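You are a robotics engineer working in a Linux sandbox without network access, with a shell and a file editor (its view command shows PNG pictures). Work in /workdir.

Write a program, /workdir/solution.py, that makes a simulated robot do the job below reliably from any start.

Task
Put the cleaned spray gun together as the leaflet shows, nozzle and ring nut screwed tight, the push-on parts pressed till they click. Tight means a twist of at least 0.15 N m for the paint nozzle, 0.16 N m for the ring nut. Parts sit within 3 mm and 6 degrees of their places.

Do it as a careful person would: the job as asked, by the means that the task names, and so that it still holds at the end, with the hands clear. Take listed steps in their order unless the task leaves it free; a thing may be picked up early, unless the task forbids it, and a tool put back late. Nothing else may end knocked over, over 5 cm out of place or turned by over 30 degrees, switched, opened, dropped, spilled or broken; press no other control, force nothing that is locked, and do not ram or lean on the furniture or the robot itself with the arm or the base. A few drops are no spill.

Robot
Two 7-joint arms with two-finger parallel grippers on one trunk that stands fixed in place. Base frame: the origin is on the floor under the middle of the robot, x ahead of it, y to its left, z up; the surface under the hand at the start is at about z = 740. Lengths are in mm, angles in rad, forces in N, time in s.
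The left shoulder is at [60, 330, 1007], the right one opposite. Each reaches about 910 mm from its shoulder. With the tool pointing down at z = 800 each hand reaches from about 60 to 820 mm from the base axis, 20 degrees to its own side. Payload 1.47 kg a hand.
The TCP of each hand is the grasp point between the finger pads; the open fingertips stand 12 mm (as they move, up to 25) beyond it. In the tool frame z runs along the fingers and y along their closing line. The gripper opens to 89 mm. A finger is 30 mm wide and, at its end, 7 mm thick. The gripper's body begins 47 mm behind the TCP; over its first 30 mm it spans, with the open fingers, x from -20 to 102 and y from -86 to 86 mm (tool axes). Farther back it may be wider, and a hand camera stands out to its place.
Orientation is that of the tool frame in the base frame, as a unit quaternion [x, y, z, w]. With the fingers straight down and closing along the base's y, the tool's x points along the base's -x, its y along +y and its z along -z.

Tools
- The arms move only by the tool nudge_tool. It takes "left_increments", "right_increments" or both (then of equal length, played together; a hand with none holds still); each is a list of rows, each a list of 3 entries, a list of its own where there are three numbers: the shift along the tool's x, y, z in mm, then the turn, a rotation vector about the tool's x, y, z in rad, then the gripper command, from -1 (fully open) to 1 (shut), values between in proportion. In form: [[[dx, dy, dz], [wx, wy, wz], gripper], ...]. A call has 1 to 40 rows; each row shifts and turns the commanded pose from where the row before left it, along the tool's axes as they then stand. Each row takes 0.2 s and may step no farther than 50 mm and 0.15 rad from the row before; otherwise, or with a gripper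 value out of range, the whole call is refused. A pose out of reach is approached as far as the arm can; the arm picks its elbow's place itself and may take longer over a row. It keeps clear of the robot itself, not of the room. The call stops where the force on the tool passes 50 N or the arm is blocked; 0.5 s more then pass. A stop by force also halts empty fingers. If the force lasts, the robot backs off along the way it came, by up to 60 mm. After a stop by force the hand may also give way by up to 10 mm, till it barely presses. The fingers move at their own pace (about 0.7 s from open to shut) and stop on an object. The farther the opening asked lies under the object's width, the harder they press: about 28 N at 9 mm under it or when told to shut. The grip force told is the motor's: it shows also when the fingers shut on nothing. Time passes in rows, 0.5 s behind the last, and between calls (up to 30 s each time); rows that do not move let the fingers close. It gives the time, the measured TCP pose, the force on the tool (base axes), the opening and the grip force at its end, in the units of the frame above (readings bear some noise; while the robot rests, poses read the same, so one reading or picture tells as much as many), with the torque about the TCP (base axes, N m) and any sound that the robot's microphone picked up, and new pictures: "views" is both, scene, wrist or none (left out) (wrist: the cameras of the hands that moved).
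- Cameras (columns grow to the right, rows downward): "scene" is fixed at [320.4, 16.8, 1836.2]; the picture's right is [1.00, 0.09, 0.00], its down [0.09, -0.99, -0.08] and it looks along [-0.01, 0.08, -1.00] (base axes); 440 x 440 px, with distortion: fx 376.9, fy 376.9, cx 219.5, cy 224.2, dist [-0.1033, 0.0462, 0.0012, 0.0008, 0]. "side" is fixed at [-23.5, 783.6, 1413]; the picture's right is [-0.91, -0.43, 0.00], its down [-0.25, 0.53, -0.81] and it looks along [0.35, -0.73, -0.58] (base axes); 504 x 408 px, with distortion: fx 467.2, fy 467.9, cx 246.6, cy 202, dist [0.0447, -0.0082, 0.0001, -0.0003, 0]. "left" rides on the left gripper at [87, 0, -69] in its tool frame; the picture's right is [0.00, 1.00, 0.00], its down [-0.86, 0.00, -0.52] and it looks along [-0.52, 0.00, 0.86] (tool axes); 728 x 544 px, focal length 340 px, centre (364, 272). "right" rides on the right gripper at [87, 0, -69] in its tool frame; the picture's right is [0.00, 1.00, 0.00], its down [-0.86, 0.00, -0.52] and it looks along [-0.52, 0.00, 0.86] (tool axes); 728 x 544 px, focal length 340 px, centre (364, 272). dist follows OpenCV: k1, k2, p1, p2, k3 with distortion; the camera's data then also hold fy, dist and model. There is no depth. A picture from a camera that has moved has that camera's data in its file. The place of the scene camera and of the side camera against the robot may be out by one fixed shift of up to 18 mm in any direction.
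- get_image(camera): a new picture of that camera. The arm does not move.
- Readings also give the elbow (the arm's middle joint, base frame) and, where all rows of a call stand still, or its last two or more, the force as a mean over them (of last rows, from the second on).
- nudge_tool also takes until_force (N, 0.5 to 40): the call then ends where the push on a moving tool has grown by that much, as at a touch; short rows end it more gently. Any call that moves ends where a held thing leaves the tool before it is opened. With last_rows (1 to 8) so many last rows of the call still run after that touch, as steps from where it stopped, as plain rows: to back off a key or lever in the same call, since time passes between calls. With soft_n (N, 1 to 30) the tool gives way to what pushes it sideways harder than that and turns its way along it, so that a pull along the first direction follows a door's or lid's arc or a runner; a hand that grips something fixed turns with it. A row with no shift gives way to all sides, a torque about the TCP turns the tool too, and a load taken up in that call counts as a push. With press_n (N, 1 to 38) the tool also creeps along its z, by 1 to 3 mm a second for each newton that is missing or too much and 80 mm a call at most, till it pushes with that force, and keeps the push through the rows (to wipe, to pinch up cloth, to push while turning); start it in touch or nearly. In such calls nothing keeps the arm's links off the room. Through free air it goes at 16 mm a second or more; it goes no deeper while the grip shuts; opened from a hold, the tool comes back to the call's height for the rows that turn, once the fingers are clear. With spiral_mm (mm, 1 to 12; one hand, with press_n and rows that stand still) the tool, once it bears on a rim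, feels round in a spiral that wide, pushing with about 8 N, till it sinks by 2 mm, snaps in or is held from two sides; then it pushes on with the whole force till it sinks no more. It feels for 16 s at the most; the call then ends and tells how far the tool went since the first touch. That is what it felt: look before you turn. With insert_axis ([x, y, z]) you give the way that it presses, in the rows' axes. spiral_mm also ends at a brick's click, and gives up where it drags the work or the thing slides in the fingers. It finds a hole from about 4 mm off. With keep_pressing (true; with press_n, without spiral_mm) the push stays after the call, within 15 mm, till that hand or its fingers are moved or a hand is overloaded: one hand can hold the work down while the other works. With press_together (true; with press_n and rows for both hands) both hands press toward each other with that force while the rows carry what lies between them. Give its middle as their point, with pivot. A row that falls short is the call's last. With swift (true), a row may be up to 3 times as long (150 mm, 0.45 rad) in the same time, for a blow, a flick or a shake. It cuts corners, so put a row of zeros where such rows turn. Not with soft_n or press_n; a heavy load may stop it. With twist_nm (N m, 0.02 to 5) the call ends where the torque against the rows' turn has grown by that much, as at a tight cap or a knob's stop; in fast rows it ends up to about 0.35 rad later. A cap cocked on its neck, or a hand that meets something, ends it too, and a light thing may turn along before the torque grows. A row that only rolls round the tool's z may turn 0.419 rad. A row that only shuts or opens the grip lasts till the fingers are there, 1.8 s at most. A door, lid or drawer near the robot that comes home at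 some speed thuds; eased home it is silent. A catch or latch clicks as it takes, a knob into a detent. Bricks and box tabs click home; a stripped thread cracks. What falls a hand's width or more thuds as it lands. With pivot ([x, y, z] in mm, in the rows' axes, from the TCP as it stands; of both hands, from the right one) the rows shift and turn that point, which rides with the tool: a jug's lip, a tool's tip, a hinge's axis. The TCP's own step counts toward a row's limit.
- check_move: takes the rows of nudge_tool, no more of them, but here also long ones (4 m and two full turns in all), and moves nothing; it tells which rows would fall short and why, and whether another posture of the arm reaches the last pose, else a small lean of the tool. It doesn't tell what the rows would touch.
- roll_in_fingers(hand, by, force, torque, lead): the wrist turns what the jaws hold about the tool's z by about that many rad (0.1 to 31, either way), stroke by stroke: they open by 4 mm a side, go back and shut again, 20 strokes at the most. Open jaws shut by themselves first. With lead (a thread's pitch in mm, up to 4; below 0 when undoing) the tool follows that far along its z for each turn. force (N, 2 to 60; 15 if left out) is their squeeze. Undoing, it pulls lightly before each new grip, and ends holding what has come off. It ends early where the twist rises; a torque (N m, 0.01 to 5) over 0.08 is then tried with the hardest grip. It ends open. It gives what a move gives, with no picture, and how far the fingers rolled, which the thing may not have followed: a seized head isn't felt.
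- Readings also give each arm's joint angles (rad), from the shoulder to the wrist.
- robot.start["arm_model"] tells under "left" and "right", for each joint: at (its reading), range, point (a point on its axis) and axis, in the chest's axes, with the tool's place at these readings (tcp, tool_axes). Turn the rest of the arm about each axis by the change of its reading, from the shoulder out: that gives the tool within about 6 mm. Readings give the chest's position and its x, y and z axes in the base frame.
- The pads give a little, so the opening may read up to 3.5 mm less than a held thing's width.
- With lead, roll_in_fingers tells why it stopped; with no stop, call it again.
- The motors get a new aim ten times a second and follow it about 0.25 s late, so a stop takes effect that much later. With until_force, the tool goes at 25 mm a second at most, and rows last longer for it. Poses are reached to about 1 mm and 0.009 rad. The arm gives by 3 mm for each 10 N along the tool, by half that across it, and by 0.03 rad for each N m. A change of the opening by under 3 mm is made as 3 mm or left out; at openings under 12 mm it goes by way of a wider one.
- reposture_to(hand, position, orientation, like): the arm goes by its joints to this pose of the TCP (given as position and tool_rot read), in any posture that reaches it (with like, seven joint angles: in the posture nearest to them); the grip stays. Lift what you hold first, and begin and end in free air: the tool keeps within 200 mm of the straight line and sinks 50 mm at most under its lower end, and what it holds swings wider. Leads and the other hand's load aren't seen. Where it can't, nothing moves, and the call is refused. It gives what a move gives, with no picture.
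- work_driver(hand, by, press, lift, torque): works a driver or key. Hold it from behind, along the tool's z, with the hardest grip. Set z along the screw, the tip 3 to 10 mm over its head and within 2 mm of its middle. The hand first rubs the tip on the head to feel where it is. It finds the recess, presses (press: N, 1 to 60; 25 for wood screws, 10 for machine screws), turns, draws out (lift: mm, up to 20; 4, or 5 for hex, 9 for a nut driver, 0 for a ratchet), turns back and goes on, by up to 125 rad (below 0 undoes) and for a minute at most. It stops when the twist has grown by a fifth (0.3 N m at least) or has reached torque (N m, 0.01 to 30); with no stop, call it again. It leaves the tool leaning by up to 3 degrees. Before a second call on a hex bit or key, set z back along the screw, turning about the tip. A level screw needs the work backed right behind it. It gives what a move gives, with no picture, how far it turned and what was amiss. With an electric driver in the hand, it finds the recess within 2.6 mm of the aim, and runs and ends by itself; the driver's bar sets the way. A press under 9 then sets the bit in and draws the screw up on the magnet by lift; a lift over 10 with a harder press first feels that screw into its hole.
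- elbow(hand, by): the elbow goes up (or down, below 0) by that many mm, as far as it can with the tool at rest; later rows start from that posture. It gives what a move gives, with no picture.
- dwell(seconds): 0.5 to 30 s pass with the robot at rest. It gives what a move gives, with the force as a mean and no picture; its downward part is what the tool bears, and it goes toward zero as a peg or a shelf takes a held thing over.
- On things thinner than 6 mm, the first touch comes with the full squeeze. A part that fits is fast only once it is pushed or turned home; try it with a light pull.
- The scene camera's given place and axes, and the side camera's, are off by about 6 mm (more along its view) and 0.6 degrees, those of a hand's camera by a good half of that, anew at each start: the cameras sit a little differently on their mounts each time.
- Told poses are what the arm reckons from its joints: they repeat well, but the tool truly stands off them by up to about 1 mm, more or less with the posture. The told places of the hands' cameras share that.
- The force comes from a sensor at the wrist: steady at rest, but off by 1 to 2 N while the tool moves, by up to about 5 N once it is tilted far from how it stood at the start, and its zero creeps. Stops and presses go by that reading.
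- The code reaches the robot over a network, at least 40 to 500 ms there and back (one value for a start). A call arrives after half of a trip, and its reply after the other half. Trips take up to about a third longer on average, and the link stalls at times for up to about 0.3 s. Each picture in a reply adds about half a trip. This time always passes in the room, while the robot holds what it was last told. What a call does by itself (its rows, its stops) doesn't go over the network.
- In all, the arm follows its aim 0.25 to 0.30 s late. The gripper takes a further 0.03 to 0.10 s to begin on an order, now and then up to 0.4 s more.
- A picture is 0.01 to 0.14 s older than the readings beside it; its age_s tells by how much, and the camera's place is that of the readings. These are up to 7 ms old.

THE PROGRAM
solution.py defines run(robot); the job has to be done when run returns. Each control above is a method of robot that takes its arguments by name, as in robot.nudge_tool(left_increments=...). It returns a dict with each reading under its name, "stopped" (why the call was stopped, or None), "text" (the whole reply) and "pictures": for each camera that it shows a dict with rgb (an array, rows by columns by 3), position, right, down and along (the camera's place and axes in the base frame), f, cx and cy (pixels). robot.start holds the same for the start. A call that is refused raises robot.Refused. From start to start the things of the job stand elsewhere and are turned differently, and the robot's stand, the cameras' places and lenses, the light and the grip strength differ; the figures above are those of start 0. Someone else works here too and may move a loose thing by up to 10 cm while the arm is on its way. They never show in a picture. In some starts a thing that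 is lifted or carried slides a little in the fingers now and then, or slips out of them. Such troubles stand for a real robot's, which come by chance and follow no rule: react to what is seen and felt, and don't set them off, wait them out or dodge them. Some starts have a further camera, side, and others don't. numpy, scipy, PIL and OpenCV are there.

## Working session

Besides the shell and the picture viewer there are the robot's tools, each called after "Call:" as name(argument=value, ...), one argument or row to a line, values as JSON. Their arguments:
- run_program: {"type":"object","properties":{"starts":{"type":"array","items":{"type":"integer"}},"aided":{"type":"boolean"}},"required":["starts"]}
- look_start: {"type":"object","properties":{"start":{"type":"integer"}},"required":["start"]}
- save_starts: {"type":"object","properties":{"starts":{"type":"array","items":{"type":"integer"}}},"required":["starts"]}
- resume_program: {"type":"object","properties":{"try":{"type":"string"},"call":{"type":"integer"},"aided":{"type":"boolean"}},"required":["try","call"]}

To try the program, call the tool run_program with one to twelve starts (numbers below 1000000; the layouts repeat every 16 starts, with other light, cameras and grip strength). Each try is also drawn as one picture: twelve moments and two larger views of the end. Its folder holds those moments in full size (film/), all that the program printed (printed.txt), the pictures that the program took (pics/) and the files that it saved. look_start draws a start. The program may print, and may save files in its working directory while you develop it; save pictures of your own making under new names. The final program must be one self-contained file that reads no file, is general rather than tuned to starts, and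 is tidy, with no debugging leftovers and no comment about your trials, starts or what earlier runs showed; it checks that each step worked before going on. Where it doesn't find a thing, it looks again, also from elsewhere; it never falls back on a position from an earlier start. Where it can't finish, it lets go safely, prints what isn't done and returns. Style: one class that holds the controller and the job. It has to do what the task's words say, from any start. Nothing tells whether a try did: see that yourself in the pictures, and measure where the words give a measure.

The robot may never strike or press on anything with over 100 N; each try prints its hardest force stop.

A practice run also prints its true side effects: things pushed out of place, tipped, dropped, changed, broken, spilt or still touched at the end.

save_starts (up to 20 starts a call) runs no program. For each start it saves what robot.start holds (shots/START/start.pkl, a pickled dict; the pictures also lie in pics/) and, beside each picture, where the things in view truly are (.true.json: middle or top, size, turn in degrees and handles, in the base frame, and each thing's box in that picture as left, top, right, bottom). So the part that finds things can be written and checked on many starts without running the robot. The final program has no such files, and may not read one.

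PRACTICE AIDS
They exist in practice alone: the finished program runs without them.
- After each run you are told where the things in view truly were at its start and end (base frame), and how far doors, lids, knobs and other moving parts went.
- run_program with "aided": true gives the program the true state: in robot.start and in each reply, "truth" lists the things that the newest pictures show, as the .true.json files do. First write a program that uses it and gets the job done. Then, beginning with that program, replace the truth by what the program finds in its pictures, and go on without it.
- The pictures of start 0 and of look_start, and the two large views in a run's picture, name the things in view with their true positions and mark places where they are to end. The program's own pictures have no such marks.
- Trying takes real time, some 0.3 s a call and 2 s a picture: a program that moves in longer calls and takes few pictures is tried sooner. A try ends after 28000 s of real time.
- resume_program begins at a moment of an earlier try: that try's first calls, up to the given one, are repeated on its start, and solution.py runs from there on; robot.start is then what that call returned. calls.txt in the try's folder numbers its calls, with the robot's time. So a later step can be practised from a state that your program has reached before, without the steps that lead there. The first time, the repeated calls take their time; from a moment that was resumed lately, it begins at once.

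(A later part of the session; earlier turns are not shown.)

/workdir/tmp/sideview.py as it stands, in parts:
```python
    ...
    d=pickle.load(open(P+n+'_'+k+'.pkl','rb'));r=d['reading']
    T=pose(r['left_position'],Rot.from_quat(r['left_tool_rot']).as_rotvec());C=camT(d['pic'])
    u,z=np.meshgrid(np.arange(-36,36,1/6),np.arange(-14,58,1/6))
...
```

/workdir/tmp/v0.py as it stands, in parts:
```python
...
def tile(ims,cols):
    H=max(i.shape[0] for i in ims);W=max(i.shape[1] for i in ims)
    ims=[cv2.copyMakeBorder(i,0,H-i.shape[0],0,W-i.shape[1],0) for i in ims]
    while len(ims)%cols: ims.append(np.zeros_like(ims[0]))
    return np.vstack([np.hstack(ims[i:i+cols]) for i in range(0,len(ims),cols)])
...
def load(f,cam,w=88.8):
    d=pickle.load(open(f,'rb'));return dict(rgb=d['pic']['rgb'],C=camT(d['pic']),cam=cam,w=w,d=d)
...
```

View /workdir/tmp/a.png

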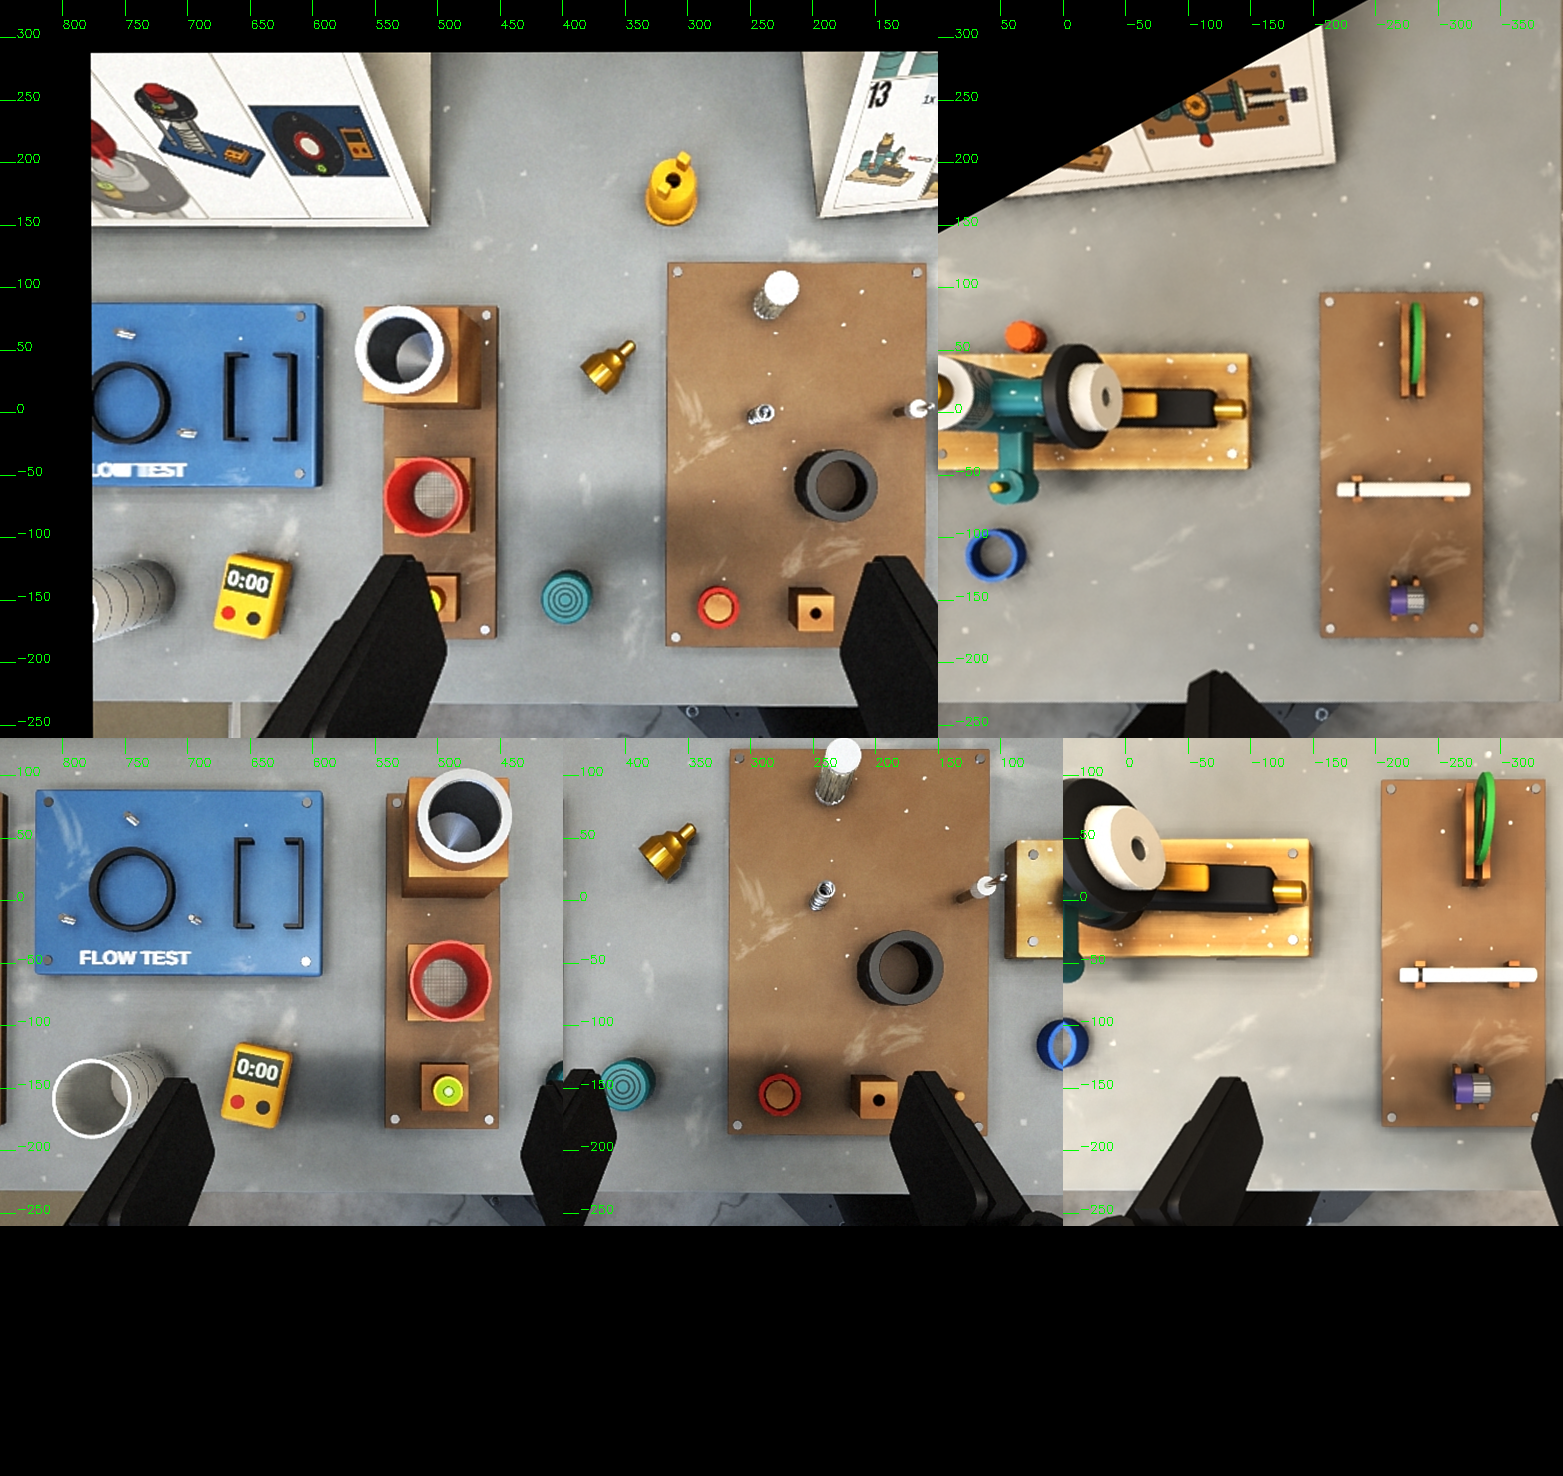

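```bash
cd /workdir; mkdir -p src; cat > src/a_geometry.py <<'EOF'
import cv2
import numpy as np
from scipy.spatial.transform import Rotation

inv = np.linalg.inv
norm = np.linalg.norm
radians = np.radians
UP = np.array([0.0, 0.0, 1.0])
OPEN = 88.8


# ---------------------------------------------------------------- poses

def frame(position=(0, 0, 0), turn=(0, 0, 0)):
    """A 4 x 4 pose from a position and a rotation vector."""
    pose = np.eye(4)
    pose[:3, :3] = Rotation.from_rotvec(np.array(turn, float)).as_matrix()
    pose[:3, 3] = position
    return pose


def apply(pose, points):
    return np.asarray(points, float) @ pose[:3, :3].T + pose[:3, 3]


def turn_of(pose):
    return Rotation.from_matrix(pose[:3, :3]).as_rotvec()


def shifted(pose, by):
    return frame(by) @ pose


def wrap(angle, period=2 * np.pi):
    return (angle + period / 2) % period - period / 2


def angle_between(a, b):
    return np.arctan2(norm(np.cross(a, b)), np.dot(a, b))


def swing(a, b):
    """The shortest rotation vector that takes direction a to direction b."""
    axis = np.cross(a, b)
    if norm(axis) < 1e-9:
        return np.array([angle_between(a, b), 0.0, 0.0])
    return axis / norm(axis) * angle_between(a, b)


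def pointing_down(position, azimuth, lean=0.0):
    """A tool pose with the camera on the side of the azimuth; a positive lean raises the camera."""
    return frame(position, (0, 0, azimuth)) @ frame(turn=(np.pi, 0, 0)) @ frame(turn=(0, lean, 0))


def lean_and_azimuth(tool):
    lean = swing(-UP, tool[:3, 2])
    side = (frame(turn=-lean) @ tool)[:3, 0]
    return lean, np.arctan2(side[1], side[0])


# ---------------------------------------------------------------- solids
# A shape is a list of solids, each (kind, pose, figures).

def turned(*profile, at=np.eye(4)):
    """A solid of revolution; its (radius, height) corners run out along the foot and up the outside."""
    return "turned", at, np.array(profile, float)


def block(low, high, at=np.eye(4)):
    return "block", at, np.array([low, high], float)


def rod(radius, low, high, at=np.eye(4)):
    return turned((0, low), (radius, low), (radius, high), (0, high), at=at)


def placed(shape, pose):
    return [(kind, pose @ at, figures) for kind, at, figures in shape]


def turned_edges(profile, eye, step):
    """Corner circles and side contours: points, tangents, outward offsets and whether they bound the view."""
    runs = np.roll(profile, -1, 0) - profile
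    normals = np.stack([runs[:, 1], -runs[:, 0]], 1) / norm(runs, axis=1)[:, None]
    for (r, z), run, normal, before in zip(profile, runs, normals, np.roll(normals, 1, 0)):
        if r > 0:
            a = np.linspace(0, 2 * np.pi, int(2 * np.pi * r / step) + 4, endpoint=False)
            radial = np.stack([np.cos(a), np.sin(a), 0 * a], 1)
            points = r * radial + z * UP
            faces = [n[0] * radial + n[1] * UP for n in (normal, before)]
            facing = [((eye - points) * face).sum(1) for face in faces]
            yield points, np.cross(UP, radial), faces[0] + faces[1], facing[0] * facing[1] < 0
        count = int(norm(run) / step)
        if run[1] > 0 and count:
            grazing = (r - normal[1] * (eye[2] - z) / normal[0]) / max(norm(eye[:2]), 1e-6)
            for side in (-1, 1) if abs(grazing) < 1 else ():
                a = np.arctan2(eye[1], eye[0]) + side * np.arccos(grazing)
                plane = np.array([[np.cos(a), np.sin(a), 0], UP])
                along = (np.arange(count)[:, None] + 0.5) / count
                yield (((r, z) + along * run) @ plane, np.tile(run @ plane / norm(run), (count, 1)),
                       np.tile(normal @ plane, (count, 1)), np.ones(count, bool))


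def block_edges(corners, eye, step):
    axes = np.eye(3)
    for i, j, k in ((0, 1, 2), (1, 2, 0), (2, 0, 1)):
        count = int(np.ptp(corners[:, i]) / step)
        for a, b in ((0, 0), (0, 1), (1, 0), (1, 1)):
            points = np.outer(np.linspace(*corners[:, i], count + 2)[1:-1], axes[i])
            points += corners[a, j] * axes[j] + corners[b, k] * axes[k]
            faces = (2 * a - 1) * axes[j], (2 * b - 1) * axes[k]
            yield (points, np.tile(axes[i], (count, 1)), np.tile(faces[0] + faces[1], (count, 1)),
                   ((eye - points) @ faces[0]) * ((eye - points) @ faces[1]) < 0)


def hidden(shape, points, eye):
    """Which of the points the shape hides from the eye."""
    hit = np.zeros(len(points), bool)
    for kind, at, figures in shape:
        start = (points - at[:3, 3]) @ at[:3, :3]
        ray = (eye - points) @ at[:3, :3]
        with np.errstate(all="ignore"):
            if kind == "block":
                t = (figures[:, None] - start) / ray
                enter, leave = t.min(0).max(1), t.max(0).min(1)
                hit |= (leave > np.maximum(enter, 0)) & (enter < 1)
                continue
            a, b, c = [(p[:, :2] * q[:, :2]).sum(1) for p, q in ((ray, ray), (ray, start), (start, start))]
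            for (r0, z0), (r1, z1) in zip(figures, np.roll(figures, -1, 0)):
                if z0 == z1:
                    t = (z0 - start[:, 2]) / ray[:, 2]
                    radius = np.sqrt(a * t * t + 2 * b * t + c)
                    hit |= (t > 0) & (t < 1) & ((radius - r0) * (radius - r1) < 0)
                elif r0 or r1:
                    slope = (r1 - r0) / (z1 - z0)
                    u, v = r0 + slope * (start[:, 2] - z0), slope * ray[:, 2]
                    root = np.sqrt((b - u * v) ** 2 - (a - v * v) * (c - u * u))
                    for t in (u * v - b + np.array([-root, root])) / (a - v * v):
                        z = start[:, 2] + t * ray[:, 2]
                        hit |= (t > 0) & (t < 1) & ((z - z0) * (z - z1) < 0)
    return hit


def edges(shape, eye, step):
    """The shape's edges as seen from the eye: points, tangents and whether they are contours."""
    found = []
    for kind, at, figures in shape:
        local_eye = (eye - at[:3, 3]) @ at[:3, :3]
        for points, tangents, outward, contour in (turned_edges if kind == "turned" else block_edges)(
                figures, local_eye, step):
            found.append((apply(at, points), tangents @ at[:3, :3].T, outward @ at[:3, :3].T, contour))
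    points, tangents, outward, contour = map(np.concatenate, zip(*found))
    seen = ~hidden(shape, points + 0.1 * outward, eye)
    return points[seen], tangents[seen], contour[seen]


def bounds(kind, figures):
    if kind == "block":
        return figures
    radius = figures[:, 0].max()
    return np.array([[-radius, -radius, figures[:, 1].min()], [radius, radius, figures[:, 1].max()]])


def distance(shape, points, limit=40.0):
    """How near the points come to the shape, up to a limit; turned solids count as full cylinders."""
    nearest = limit
    middle = (points.min(0) + points.max(0)) / 2
    spread = norm(np.ptp(points, axis=0)) / 2
    for kind, at, figures in shape:
        low, high = bounds(kind, figures)
        probe = (middle - at[:3, 3]) @ at[:3, :3]
        if norm(probe - np.clip(probe, low, high)) > spread + nearest:
            continue
        gaps = abs((points - at[:3, 3]) @ at[:3, :3] - (low + high) / 2)
        if kind == "turned":
            gaps = np.stack([np.hypot(gaps[:, 0], gaps[:, 1]) - high[0], gaps[:, 2] - (high[2] - low[2]) / 2], 1)
        else:
            gaps -= (high - low) / 2
        nearest = min(nearest, (norm(np.maximum(gaps, 0), axis=1) + np.minimum(gaps.max(1), 0)).min())
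    return nearest


def surface(shape, step):
    """Points all over the shape's outside."""
    found = []
    for kind, at, figures in shape:
        low, high = bounds(kind, figures)
        axes = [np.linspace(a, b, int(np.ceil((b - a) / step)) + 1) for a, b in zip(low, high)]
        points = np.stack(np.meshgrid(*axes), -1).reshape(-1, 3)
        points = points[((points == low) | (points == high)).any(1)]
        if kind == "turned":
            points[:, :2] *= (high[0] / np.maximum(norm(points[:, :2], axis=1), high[0]))[:, None]
        found.append(apply(at, points))
    return np.vstack(found)


# ---------------------------------------------------------------- the hand

def fingertip(width):
    """How far the fingertips stand beyond the TCP; they swing on links of 55 mm."""
    return np.sqrt(55.0 ** 2 - (width / 2 - 8.9) ** 2) - 30.0


def fingers(width, margin=0.0):
    """Pads, their backs and the links, in the tool frame."""
    tip, pad = fingertip(width), width / 2
    blocks = [((-15, pad, tip - 46), (15, pad + 8, tip)), ((-12, pad, tip - 46), (12, pad + 15, tip - 8)),
              ((-16, pad - 6, -50), (16, pad + 24, tip - 40)), ((-8, pad, -80), (8, 0.75 * pad + 56, tip - 58))]
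    return [block(np.subtract(low, margin), np.add(high, margin), frame(turn=(0, 0, side)))
            for low, high in blocks for side in (0, np.pi)]


HAND = [block((-23, -54, -75), (38, 54, -47)), block((-38, -52, -175), (40, 52, -75)),
        block((-58, -18, -124), (-30, 18, -79)), block((40, -6, -128), (90, 6, -92)),
        block((-14, -14, -28), (14, 14, 0), frame((87, 0, -69), (0, -0.543, 0))),
        rod(58, -250, -165), rod(125, -300, -195)]
EOF
cat > src/b_models.py <<'EOF'


# ---------------------------------------------------------------- the gun, its bench and its parts
# Gun frame: on the table under the barrel, z up the barrel, y from the grip to the filter housing.

CUP_AXIS = frame((0, 0, 100), (np.pi / 2, 0, 0))
GUN = [
    turned((0, 24), (20.6, 24), (20.6, 125), (11, 125), (11, 134.4), (10.4, 135), (7.6, 135), (7.6, 106), (0, 106)),
    turned((0, 47), (17, 47), (17, 75), (14.6, 75), (14.6, 84.2), (13.1, 84.2), (13.1, 48), (0, 48),
           at=frame((0, 60, 0))),
    turned((0, 52.5), (11.9, 52.5), (11.9, 69.8), (4, 69.8), (4, 78.8), (3.1, 79.7), (0, 79.7), at=frame((-56, 0, 0))),
    turned((0, 18), (11, 18), (11, 61.8), (29, 61.8), (32, 65), (32, 71.9), (19.9, 71.9), (19.9, 84), (6.5, 84),
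           (5.3, 82.8), (5.3, 70), (0, 70), at=CUP_AXIS),
] + [rod(3.4, 15, 15.5, frame((x, y, 0))) for x in (-33, 33) for y in (-138, 88)]
GUN_REST = [block((-45, -150, 0), (45, 100, 15)), block((-50, -8, 50), (-19, 8, 68)), block((-10, 19, 36), (10, 46, 56)),
            block((-14, -135, 22), (14, -19, 62)), block((-9, -95, 62), (9, -19, 72))]
MATS = [block((-185, 110, 0), (120, 320, 6)), block((-180, -335, 0), (95, -205, 6))]
HOLDERS = [block((-167, 188, 0), (-133, 222, 38)), rod(4, 0, 24, frame((-150, 140, 0))),
           rod(14, 0, 15, frame((-150, 280, 0))), block((12, -286, 0), (84, -268, 26)),
           block((-73, -239, 0), (-49, -231, 23)), block((-73, -314, 0), (-49, -306, 23)),
           block((-160, -285, 0), (-128, -263, 20))]
NEIGHBOURS = [block((-180, 455, 0), (85, 545, 8)), block((-3, 462, 0), (73, 538, 75)),
              block((-96, 469, 0), (-34, 531, 37)), block((-164, 481, 0), (-126, 519, 31)),
              block((-190, 595, 0), (90, 900, 20)), block((-190, 685, 0), (90, 900, 200)),
              block((0, 490, 0), (100, 950, 330), frame((140, 0, 0), (0, radians(36), 0))),
              block((200, 490, 0), (350, 950, 100))]
TABLE = [block((-232, -400, -50), (450, 950, 0))]

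# Each part stands on z = 0 of its own frame, the end that goes on first at the bottom.
#   seat: its pose on the gun;  lead: how far above the seat it is clear of everything;
#   width and reach: the diameter gripped, and how near to the part's foot the fingertips go.
PARTS = {
    "fan knob": dict(
        shape=[turned((4.3, 0), (11.6, 0), (11.6, 14.5), (9.6, 17), (0, 17), (0, 11), (4.3, 11))],
        seat=frame((-56, 0, 70)), lead=10, width=23.5, reach=5, fit="push"),
    "air filter": dict(
        shape=[rod(12, 0, 42)],
        seat=frame((0, 60, 48)), lead=37, width=24, reach=30, fit="drop"),
    "filter cover": dict(
        shape=[turned((15.3, 0), (19, 0), (19, 18.5), (16.8, 21), (0, 21), (0, 17), (15.3, 17))],
        seat=frame((0, 60, 75)), lead=15, width=38, reach=7, fit="push"),
    "valve spring": dict(
        shape=[turned((4.8, 0), (6.3, 0), (6.3, 36), (4.8, 36))],
        seat=frame((0, 0, 106)), lead=29, width=12.6, reach=24, fit="drop"),
    "valve stem": dict(
        shape=[turned((0, 0), (2.6, 0), (3.5, 1), (3.5, 24), (6.3, 24), (6.3, 33), (2, 33), (2, 49), (0, 51))],
        seat=frame((0, 0, 118)), lead=24, width=12.6, reach=22, fit="drop"),
    "nozzle seal": dict(
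        shape=[turned((11.6, 0.5), (12.4, 0), (15, 0), (15.8, 0.8), (15.8, 3.2), (15, 4), (12.4, 4), (11.6, 3.2))],
        seat=frame((0, 0, 125)), lead=44, width=31.5, reach=-3.5, fit="drop"),
    "paint nozzle": dict(
        shape=[turned((11.3, 0), (14.7, 0), (14.7, 16), (9.5, 23), (9.5, 27), (4.2, 33), (4.2, 42), (0, 42), (0, 15),
                      (11.3, 15))],
        seat=frame((0, 0, 129)), lead=40, width=29.4, reach=3, fit="screw"),
    "air baffle": dict(
        shape=[turned((16.7, 0), (20.5, 0), (20.5, 12), (16.7, 12))],
        seat=frame((0, 0, 125)), lead=46, width=41, reach=3, fit="drop"),
    "air cap": dict(
        shape=[turned((16.5, 0), (20.3, 0), (20.3, 4), (17.8, 4), (17.8, 30), (6, 30), (6, 26), (16.5, 26)),
               block((10, -4.5, 30), (17, 4.5, 42)), block((-17, -4.5, 30), (-10, 4.5, 42))],
        seat=frame((0, 0, 137), (0, 0, np.pi / 2)), lead=34, width=35.6, reach=14, fit="drop"),
    "ring nut": dict(
        shape=[turned((22, 0), (26.8, 0), (26.8, 25), (26.2, 25), (26.2, 29), (18.5, 29), (18.5, 25), (22, 25))],
        seat=frame((0, 0, 116)), lead=63, width=53.5, reach=8, fit="screw"),
    "cup gasket": dict(
        shape=[turned((20.5, 0), (29, 0), (29, 5), (20.5, 5))],
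        seat=CUP_AXIS @ frame((0, 0, 72)), lead=12, width=58, reach=0, fit="push"),
    "suction tube": dict(
        shape=[turned((3.5, 0), (5, 0), (5, 100), (3.5, 100))],
        seat=CUP_AXIS @ frame((0, 0, 71)), lead=13, width=10, reach=0, fit="push"),
    "tube strainer": dict(
        shape=[turned((5.3, 0), (10.5, 0), (10.5, 24), (7, 28), (0, 28), (0, 12), (5.3, 12))],
        seat=CUP_AXIS @ frame((0, 0, 159)), lead=12, width=21, reach=0, fit="push"),
}
EOF
cat > src/c_vision.py <<'EOF'


# ---------------------------------------------------------------- pictures
# A view is a dict: the picture, the camera's pose, and what may hide things in it.

def told_pose(picture):
    axes = np.array([picture["right"], picture["down"], picture["along"]]).T
    return frame(picture["position"], Rotation.from_matrix(axes).as_rotvec())


def make_view(picture, correction, mount, width):
    rgb = np.asarray(picture["rgb"], np.float32)
    soft = cv2.GaussianBlur(rgb, (0, 0), 1.0)
    gx, gy = cv2.Sobel(soft, -1, 1, 0) / 8, cv2.Sobel(soft, -1, 0, 1) / 8
    power = (gx * gx + gy * gy).sum(2)
    floor = 1.5 + 2 * np.sqrt(np.median(power))
    lines = np.dstack([(gx * gx - gy * gy).sum(2), 2 * (gx * gy).sum(2)]) / (np.sqrt(power)[..., None] + floor) ** 2
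    told = told_pose(picture)
    tool = told @ inv(mount)
    return dict(rgb=cv2.GaussianBlur(rgb, (0, 0), 0.6), lines=lines.astype(np.float32), floor=floor,
                told=told, pose=told @ correction, tool=tool, fingers=placed(fingers(width, 0.7), tool),
                f=picture["f"], centre=np.array([picture["cx"], picture["cy"]]) - 0.5)


def project(view, points):
    """Pixels and depths of points."""
    local = (points - view["pose"][:3, 3]) @ view["pose"][:3, :3]
    return local[..., :2] / np.maximum(local[..., 2:], 1.0) * view["f"] + view["centre"], local[..., 2]


def sample(image, pixels):
    flat = pixels.reshape(-1, pixels.shape[-2], 2).astype(np.float32)
    values = cv2.remap(image, flat[..., 0], flat[..., 1], cv2.INTER_LINEAR, borderMode=cv2.BORDER_CONSTANT)
    return values.reshape(pixels.shape[:-1] + image.shape[2:])


def in_sight(view, points, cover=(), border=5):
    pixels, depth = project(view, points)
    size = np.array(view["rgb"].shape[1::-1])
    inside = (pixels > border).all(1) & (pixels < size - border).all(1) & (depth > 20)
    inside[inside] = ~hidden(view["fingers"] + list(cover), points[inside], view["pose"][:3, 3])
    return inside


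def outline(view, shape, cover=(), spacing=2.5):
    """The visible edges of a placed shape: points, pixels, normals in the picture and weights."""
    eye = view["pose"][:3, 3]
    points, tangents, contour = edges(shape, eye, spacing * norm(shape[0][1][:3, 3] - eye) / view["f"])
    keep = in_sight(view, points, cover)
    points, tangents, contour = points[keep], tangents[keep], contour[keep]
    pixels, depth = project(view, points)
    along = (project(view, points + 0.1 * tangents)[0] - pixels) * (10 * depth / view["f"])[:, None]
    length = np.maximum(norm(along, axis=1), 1e-9)
    normals = np.stack([along[:, 1], -along[:, 0]], 1) / length[:, None]
    return points, pixels, normals, np.minimum(length, 1) * np.where(contour, 1.0, 0.4)


def agreement(view, pixels, normals, weights):
    """How well the picture's edges run along the given ones, from -1 to 1."""
    wanted = np.stack([normals[:, 0] ** 2 - normals[:, 1] ** 2, 2 * normals[:, 0] * normals[:, 1]], 1)
    return (sample(view["lines"], pixels) * wanted).sum(-1) @ weights / (weights.sum() + 2)


def best_shift(view, pixels, normals, weights, reach):
    """The shift of an outline, in pixels, that suits the picture best, and the agreement there."""
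    steps = np.arange(-reach, reach + 1, 1.0 if reach < 12 else 1.5)
    shifts = np.stack(np.meshgrid(steps, steps), -1).reshape(-1, 2)
    scores = agreement(view, pixels + shifts[:, None], normals, weights)
    return shifts[scores.argmax()], scores.max()


def nearest_edges(view, pixels, normals, reach):
    """For each outline pixel, the offset of the picture's edge along its normal and how clear that edge is."""
    offsets = np.arange(-reach - 1, reach + 1.01, 0.25)
    across = pixels[:, None] + offsets[:, None] * normals[:, None]
    along = normals[:, None, ::-1] * (1, -1)
    colours = sum(sample(view["rgb"], across + k * along) for k in (-1, 0, 1)) / 3
    slope = norm(colours[:, 6:] - colours[:, :-6], axis=2)
    before, here, after, offsets = slope[:, :-2], slope[:, 1:-1], slope[:, 2:], offsets[4:-4]
    merit = ((here > before) & (here >= after)) * np.sqrt(here) * np.exp(-0.5 * (offsets / (0.6 * reach)) ** 2)
    best = np.arange(len(pixels)), merit.argmax(1)
    bend = np.minimum(before[best] - 2 * here[best] + after[best], -1e-6)
    offset = offsets[best[1]] + 0.25 * np.clip(0.5 * (before[best] - after[best]) / bend, -1, 1)
    return offset, np.clip(here[best] / view["floor"] / 5 - 0.25, 0, 1) * (merit[best] > 0)


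def fit(shape, pose, views, leeway, cover=(), reaches=(4, 3, 2, 1.5, 1.5), axes=np.eye(3), expected=None):
    """Move a shape's pose till its edges lie on those in the views.

    leeway: how far, along and about the axes, the pose may plausibly lie from the expected one (mm, rad).
    """
    expected = pose if expected is None else expected
    middle = np.mean([apply(at, bounds(kind, figures).mean(0)) for kind, at, figures in shape[:1]], 0)
    stiffness = 1 / np.array(leeway, float) ** 2
    for reach in reaches:
        centre = apply(pose, middle)
        rows, misses, weights = [], [], []
        for view in views:
            points, pixels, normals, weight = outline(view, placed(shape, pose), cover)
            if len(points) < 8:
                continue
            offset, clearness = nearest_edges(view, pixels, normals, reach)
            camera = view["pose"][:3, :3]
            depth = project(view, points)[1][:, None]
            pull = (view["f"] * normals @ camera[:, :2].T
                    - np.outer(((pixels - view["centre"]) * normals).sum(1), camera[:, 2])) / depth
            rows.append(np.hstack([pull @ axes, np.cross(points - centre, pull) @ axes]))
            misses.append(offset)
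            weights.append(weight * clearness)
        if not rows:
            break
        rows, misses, weights = np.vstack(rows), np.concatenate(misses), np.concatenate(weights)
        gone = np.concatenate([(centre - apply(expected, middle)) @ axes, turn_of(pose @ inv(expected)) @ axes])
        change = np.zeros(6)
        for _ in range(5):
            trust = weights / (1 + ((misses - rows @ change) / (0.3 * reach)) ** 2) / (0.5 + 0.5 * reach)
            change = np.linalg.solve(rows.T @ (rows * trust[:, None]) + np.diag(stiffness),
                                     rows.T @ (trust * misses) - stiffness * gone)
        pose = frame(centre + axes @ change[:3], axes @ change[3:]) @ shifted(pose, -centre)
    return pose


def support(shape, pose, views, cover=()):
    """The agreement of a placed shape with the views, and how much outline that rests on."""
    total = amount = 0.0
    for view in views:
        _, pixels, normals, weights = outline(view, placed(shape, pose), cover)
        if len(pixels):
            total += agreement(view, pixels, normals, weights) * weights.sum()
            amount += weights.sum()
    return total / max(amount, 1e-9), amount


def slide(shape, pose, view, reach, plane=UP, cover=()):
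    """Slide a shape, square to a direction, to where its outline suits the view best."""
    points, pixels, normals, weights = outline(view, placed(shape, pose), cover, 4.0)
    if len(points) < 6:
        return pose, -1.0
    shift, score = best_shift(view, pixels, normals, weights, reach)
    centre, eye = points.mean(0), view["pose"][:3, 3]
    ray = view["pose"][:3, :3] @ np.append((project(view, centre)[0] + shift - view["centre"]) / view["f"], 1)
    return shifted(pose, eye + ray * ((centre - eye) @ plane) / (ray @ plane) - centre), score
EOF
cat > tmp/t1.py <<'EOF'
import sys,pickle,time
exec(open('src/a_geometry.py').read()+open('src/b_models.py').read()+open('src/c_vision.py').read())
np.set_printoptions(suppress=True,precision=2,linewidth=170)
MOUNT=np.eye(4);MOUNT[:3,:3]=Rotation.from_matrix(np.array([[0,1,0],[-0.856,0,-0.517],[-0.517,0,0.856]]).T).as_matrix();MOUNT[:3,3]=[87,0,-69]
for h in('right','left'):
  for i in range(0,12,1):
    d=pickle.load(open(f'runs/004_start0/my/c{h}{i}.pkl','rb'))
    t=time.time()
    v=make_view(d['pic'],np.eye(4),MOUNT,88.8)
    G=frame((425,60,740))
    G1,s=slide(GUN,G,v,24,cover=placed(GUN_REST,G))
    G2=fit(GUN,G1,[v],[10,10,10,.03,.03,.03],placed(GUN_REST,G1),(6,4,3,2,1.5,1.5))
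    D=inv(v['pose'])@G@inv(G2)@v['pose']
    tool=frame(d['pos'],Rotation.from_quat(d['rot']).as_rotvec())
    print(h,round(s,2),np.round(support(GUN,G2,[v],placed(GUN_REST,G2)),2),D[:3,3],turn_of(D)*1000,round(time.time()-t,2),(inv(tool)@v['told'])[:3,3],turn_of(inv(MOUNT)@inv(tool)@v['told'])*1000)
EOF
python3 tmp/t1.py
```

```text
right 0.51 [  0.58 545.17] [-5.26  0.03  0.37] [ 3.92  3.16 -1.16] 0.33 [ 86.7  -0.1 -69.1] [ 0.75  0.2  -0.32]
right 0.56 [  0.71 545.3 ] [-5.16  0.01  0.38] [1.84 2.73 1.98] 0.23 [ 86.85   0.14 -69.36] [-0.28  0.05  0.22]
right 0.55 [  0.64 556.09] [-5.06 -0.09  0.53] [2.97 5.26 2.77] 0.24 [ 87.3    0.08 -69.51] [-2.24 -0.98 -0.67]
right 0.57 [  0.68 539.06] [-5.33 -0.24  0.32] [1.91 5.81 0.92] 0.22 [ 86.82   0.05 -69.65] [ 0.99 -0.09 -0.52]
right 0.59 [  0.65 562.75] [-4.46  0.06  0.56] [3.85 4.47 3.8 ] 0.28 [ 87.1   -0.04 -69.85] [-0.11  1.53 -0.18]
right 0.61 [  0.72 532.05] [-4.9   0.06  0.11] [4.17 4.62 2.43] 0.26 [ 86.75  -0.24 -69.21] [-1.86  0.62  1.17]
right 0.48 [  0.56 506.69] [-4.45 -0.3   0.18] [5.25 5.29 6.25] 0.22 [ 86.78  -0.06 -69.75] [-0.86 -0.28  0.45]
right 0.58 [  0.7  543.66] [-4.65 -0.51  0.07] [4.74 5.19 3.77] 0.22 [ 86.61  -0.14 -69.75] [-1.41  0.07  0.3 ]
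right 0.54 [  0.66 504.62] [-4.77  0.31  0.3 ] [8.88 3.62 4.14] 0.22 [ 86.62  -0.65 -70.35] [-0.35  1.84 -0.54]
right 0.58 [  0.7  565.09] [-5.23 -0.55  0.27] [6.16 4.38 4.55] 0.17 [ 85.92   0.4  -69.94] [1.16 2.9  1.01]
right 0.5 [  0.65 489.99] [-5.23  0.21  0.34] [7.22 3.7  1.47] 0.17 [ 86.49  -0.06 -69.67] [-1.71 -0.27  0.  ]
right 0.56 [  0.7  556.61] [-4.8  -0.35  0.02] [4.1  2.01 2.42] 0.16 [ 87.52  -0.11 -70.51] [-1.11 -1.61 -0.21]
left 0.49 [  0.55 541.15] [-0.89  0.57  2.36] [ 2.55 -6.24 -1.49] 0.17 [ 86.94  -0.85 -69.93] [-1.42 -3.45 -0.08]
left 0.62 [  0.71 546.98] [-0.67  0.76  2.47] [ 2.39 -6.96  0.27] 0.16 [ 86.47  -0.35 -69.71] [-0.36 -2.28 -0.52]
left 0.56 [  0.62 563.75] [-1.33 -0.1   1.6 ] [ 2.06 -6.54  0.92] 0.18 [ 85.59  -0.52 -69.6 ] [ 0.49  0.46 -1.92]
left 0.59 [  0.68 544.54] [-1.26  0.03  2.56] [ 2.36 -6.79  0.87] 0.23 [ 85.92  -1.11 -70.29] [0.01 0.14 0.2 ]
left 0.57 [  0.64 564.51] [-2.04 -0.01  1.83] [ 2.22 -7.85  1.79] 0.27 [ 85.86   0.51 -69.87] [-0.23  1.22 -1.42]
left 0.55 [  0.7  532.67] [-2.22 -0.04  2.15] [ 2.47 -7.12  2.59] 0.25 [ 85.66   0.66 -69.71] [-2.52 -0.86  1.08]
left 0.4 [  0.52 496.39] [-2.66  0.51  2.3 ] [ 1.9  -7.26  5.19] 0.27 [ 85.97   1.41 -69.67] [-0.36  0.85 -0.65]
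left 0.48 [  0.68 549.84] [-3.05  1.01  2.54] [ 2.98 -6.55  1.31] 0.25 [ 86.79   1.64 -69.47] [-1.15  0.24  0.67]
left 0.42 [  0.64 503.52] [-2.24  2.66  3.04] [ 7.78 -7.38  2.42] 0.27 [ 87.87   0.28 -69.55] [ 0.38  2.44 -0.61]
left 0.53 [  0.68 565.65] [-2.19  1.85  2.42] [ 3.59 -6.86  1.49] 0.26 [ 87.33   0.15 -68.87] [-0.45  2.56 -0.82]
left 0.4 [  0.59 496.08] [-1.29  2.43  3.21] [ 6.93 -5.52 -0.27] 0.25 [ 87.95  -0.92 -69.51] [ 0.59  0.04 -1.83]
left 0.55 [  0.66 561.3 ] [-0.99  2.04  2.56] [ 2.33 -8.12 -0.24] 0.24 [ 87.68  -0.42 -69.03] [ 2.49 -0.71  1.04]
```

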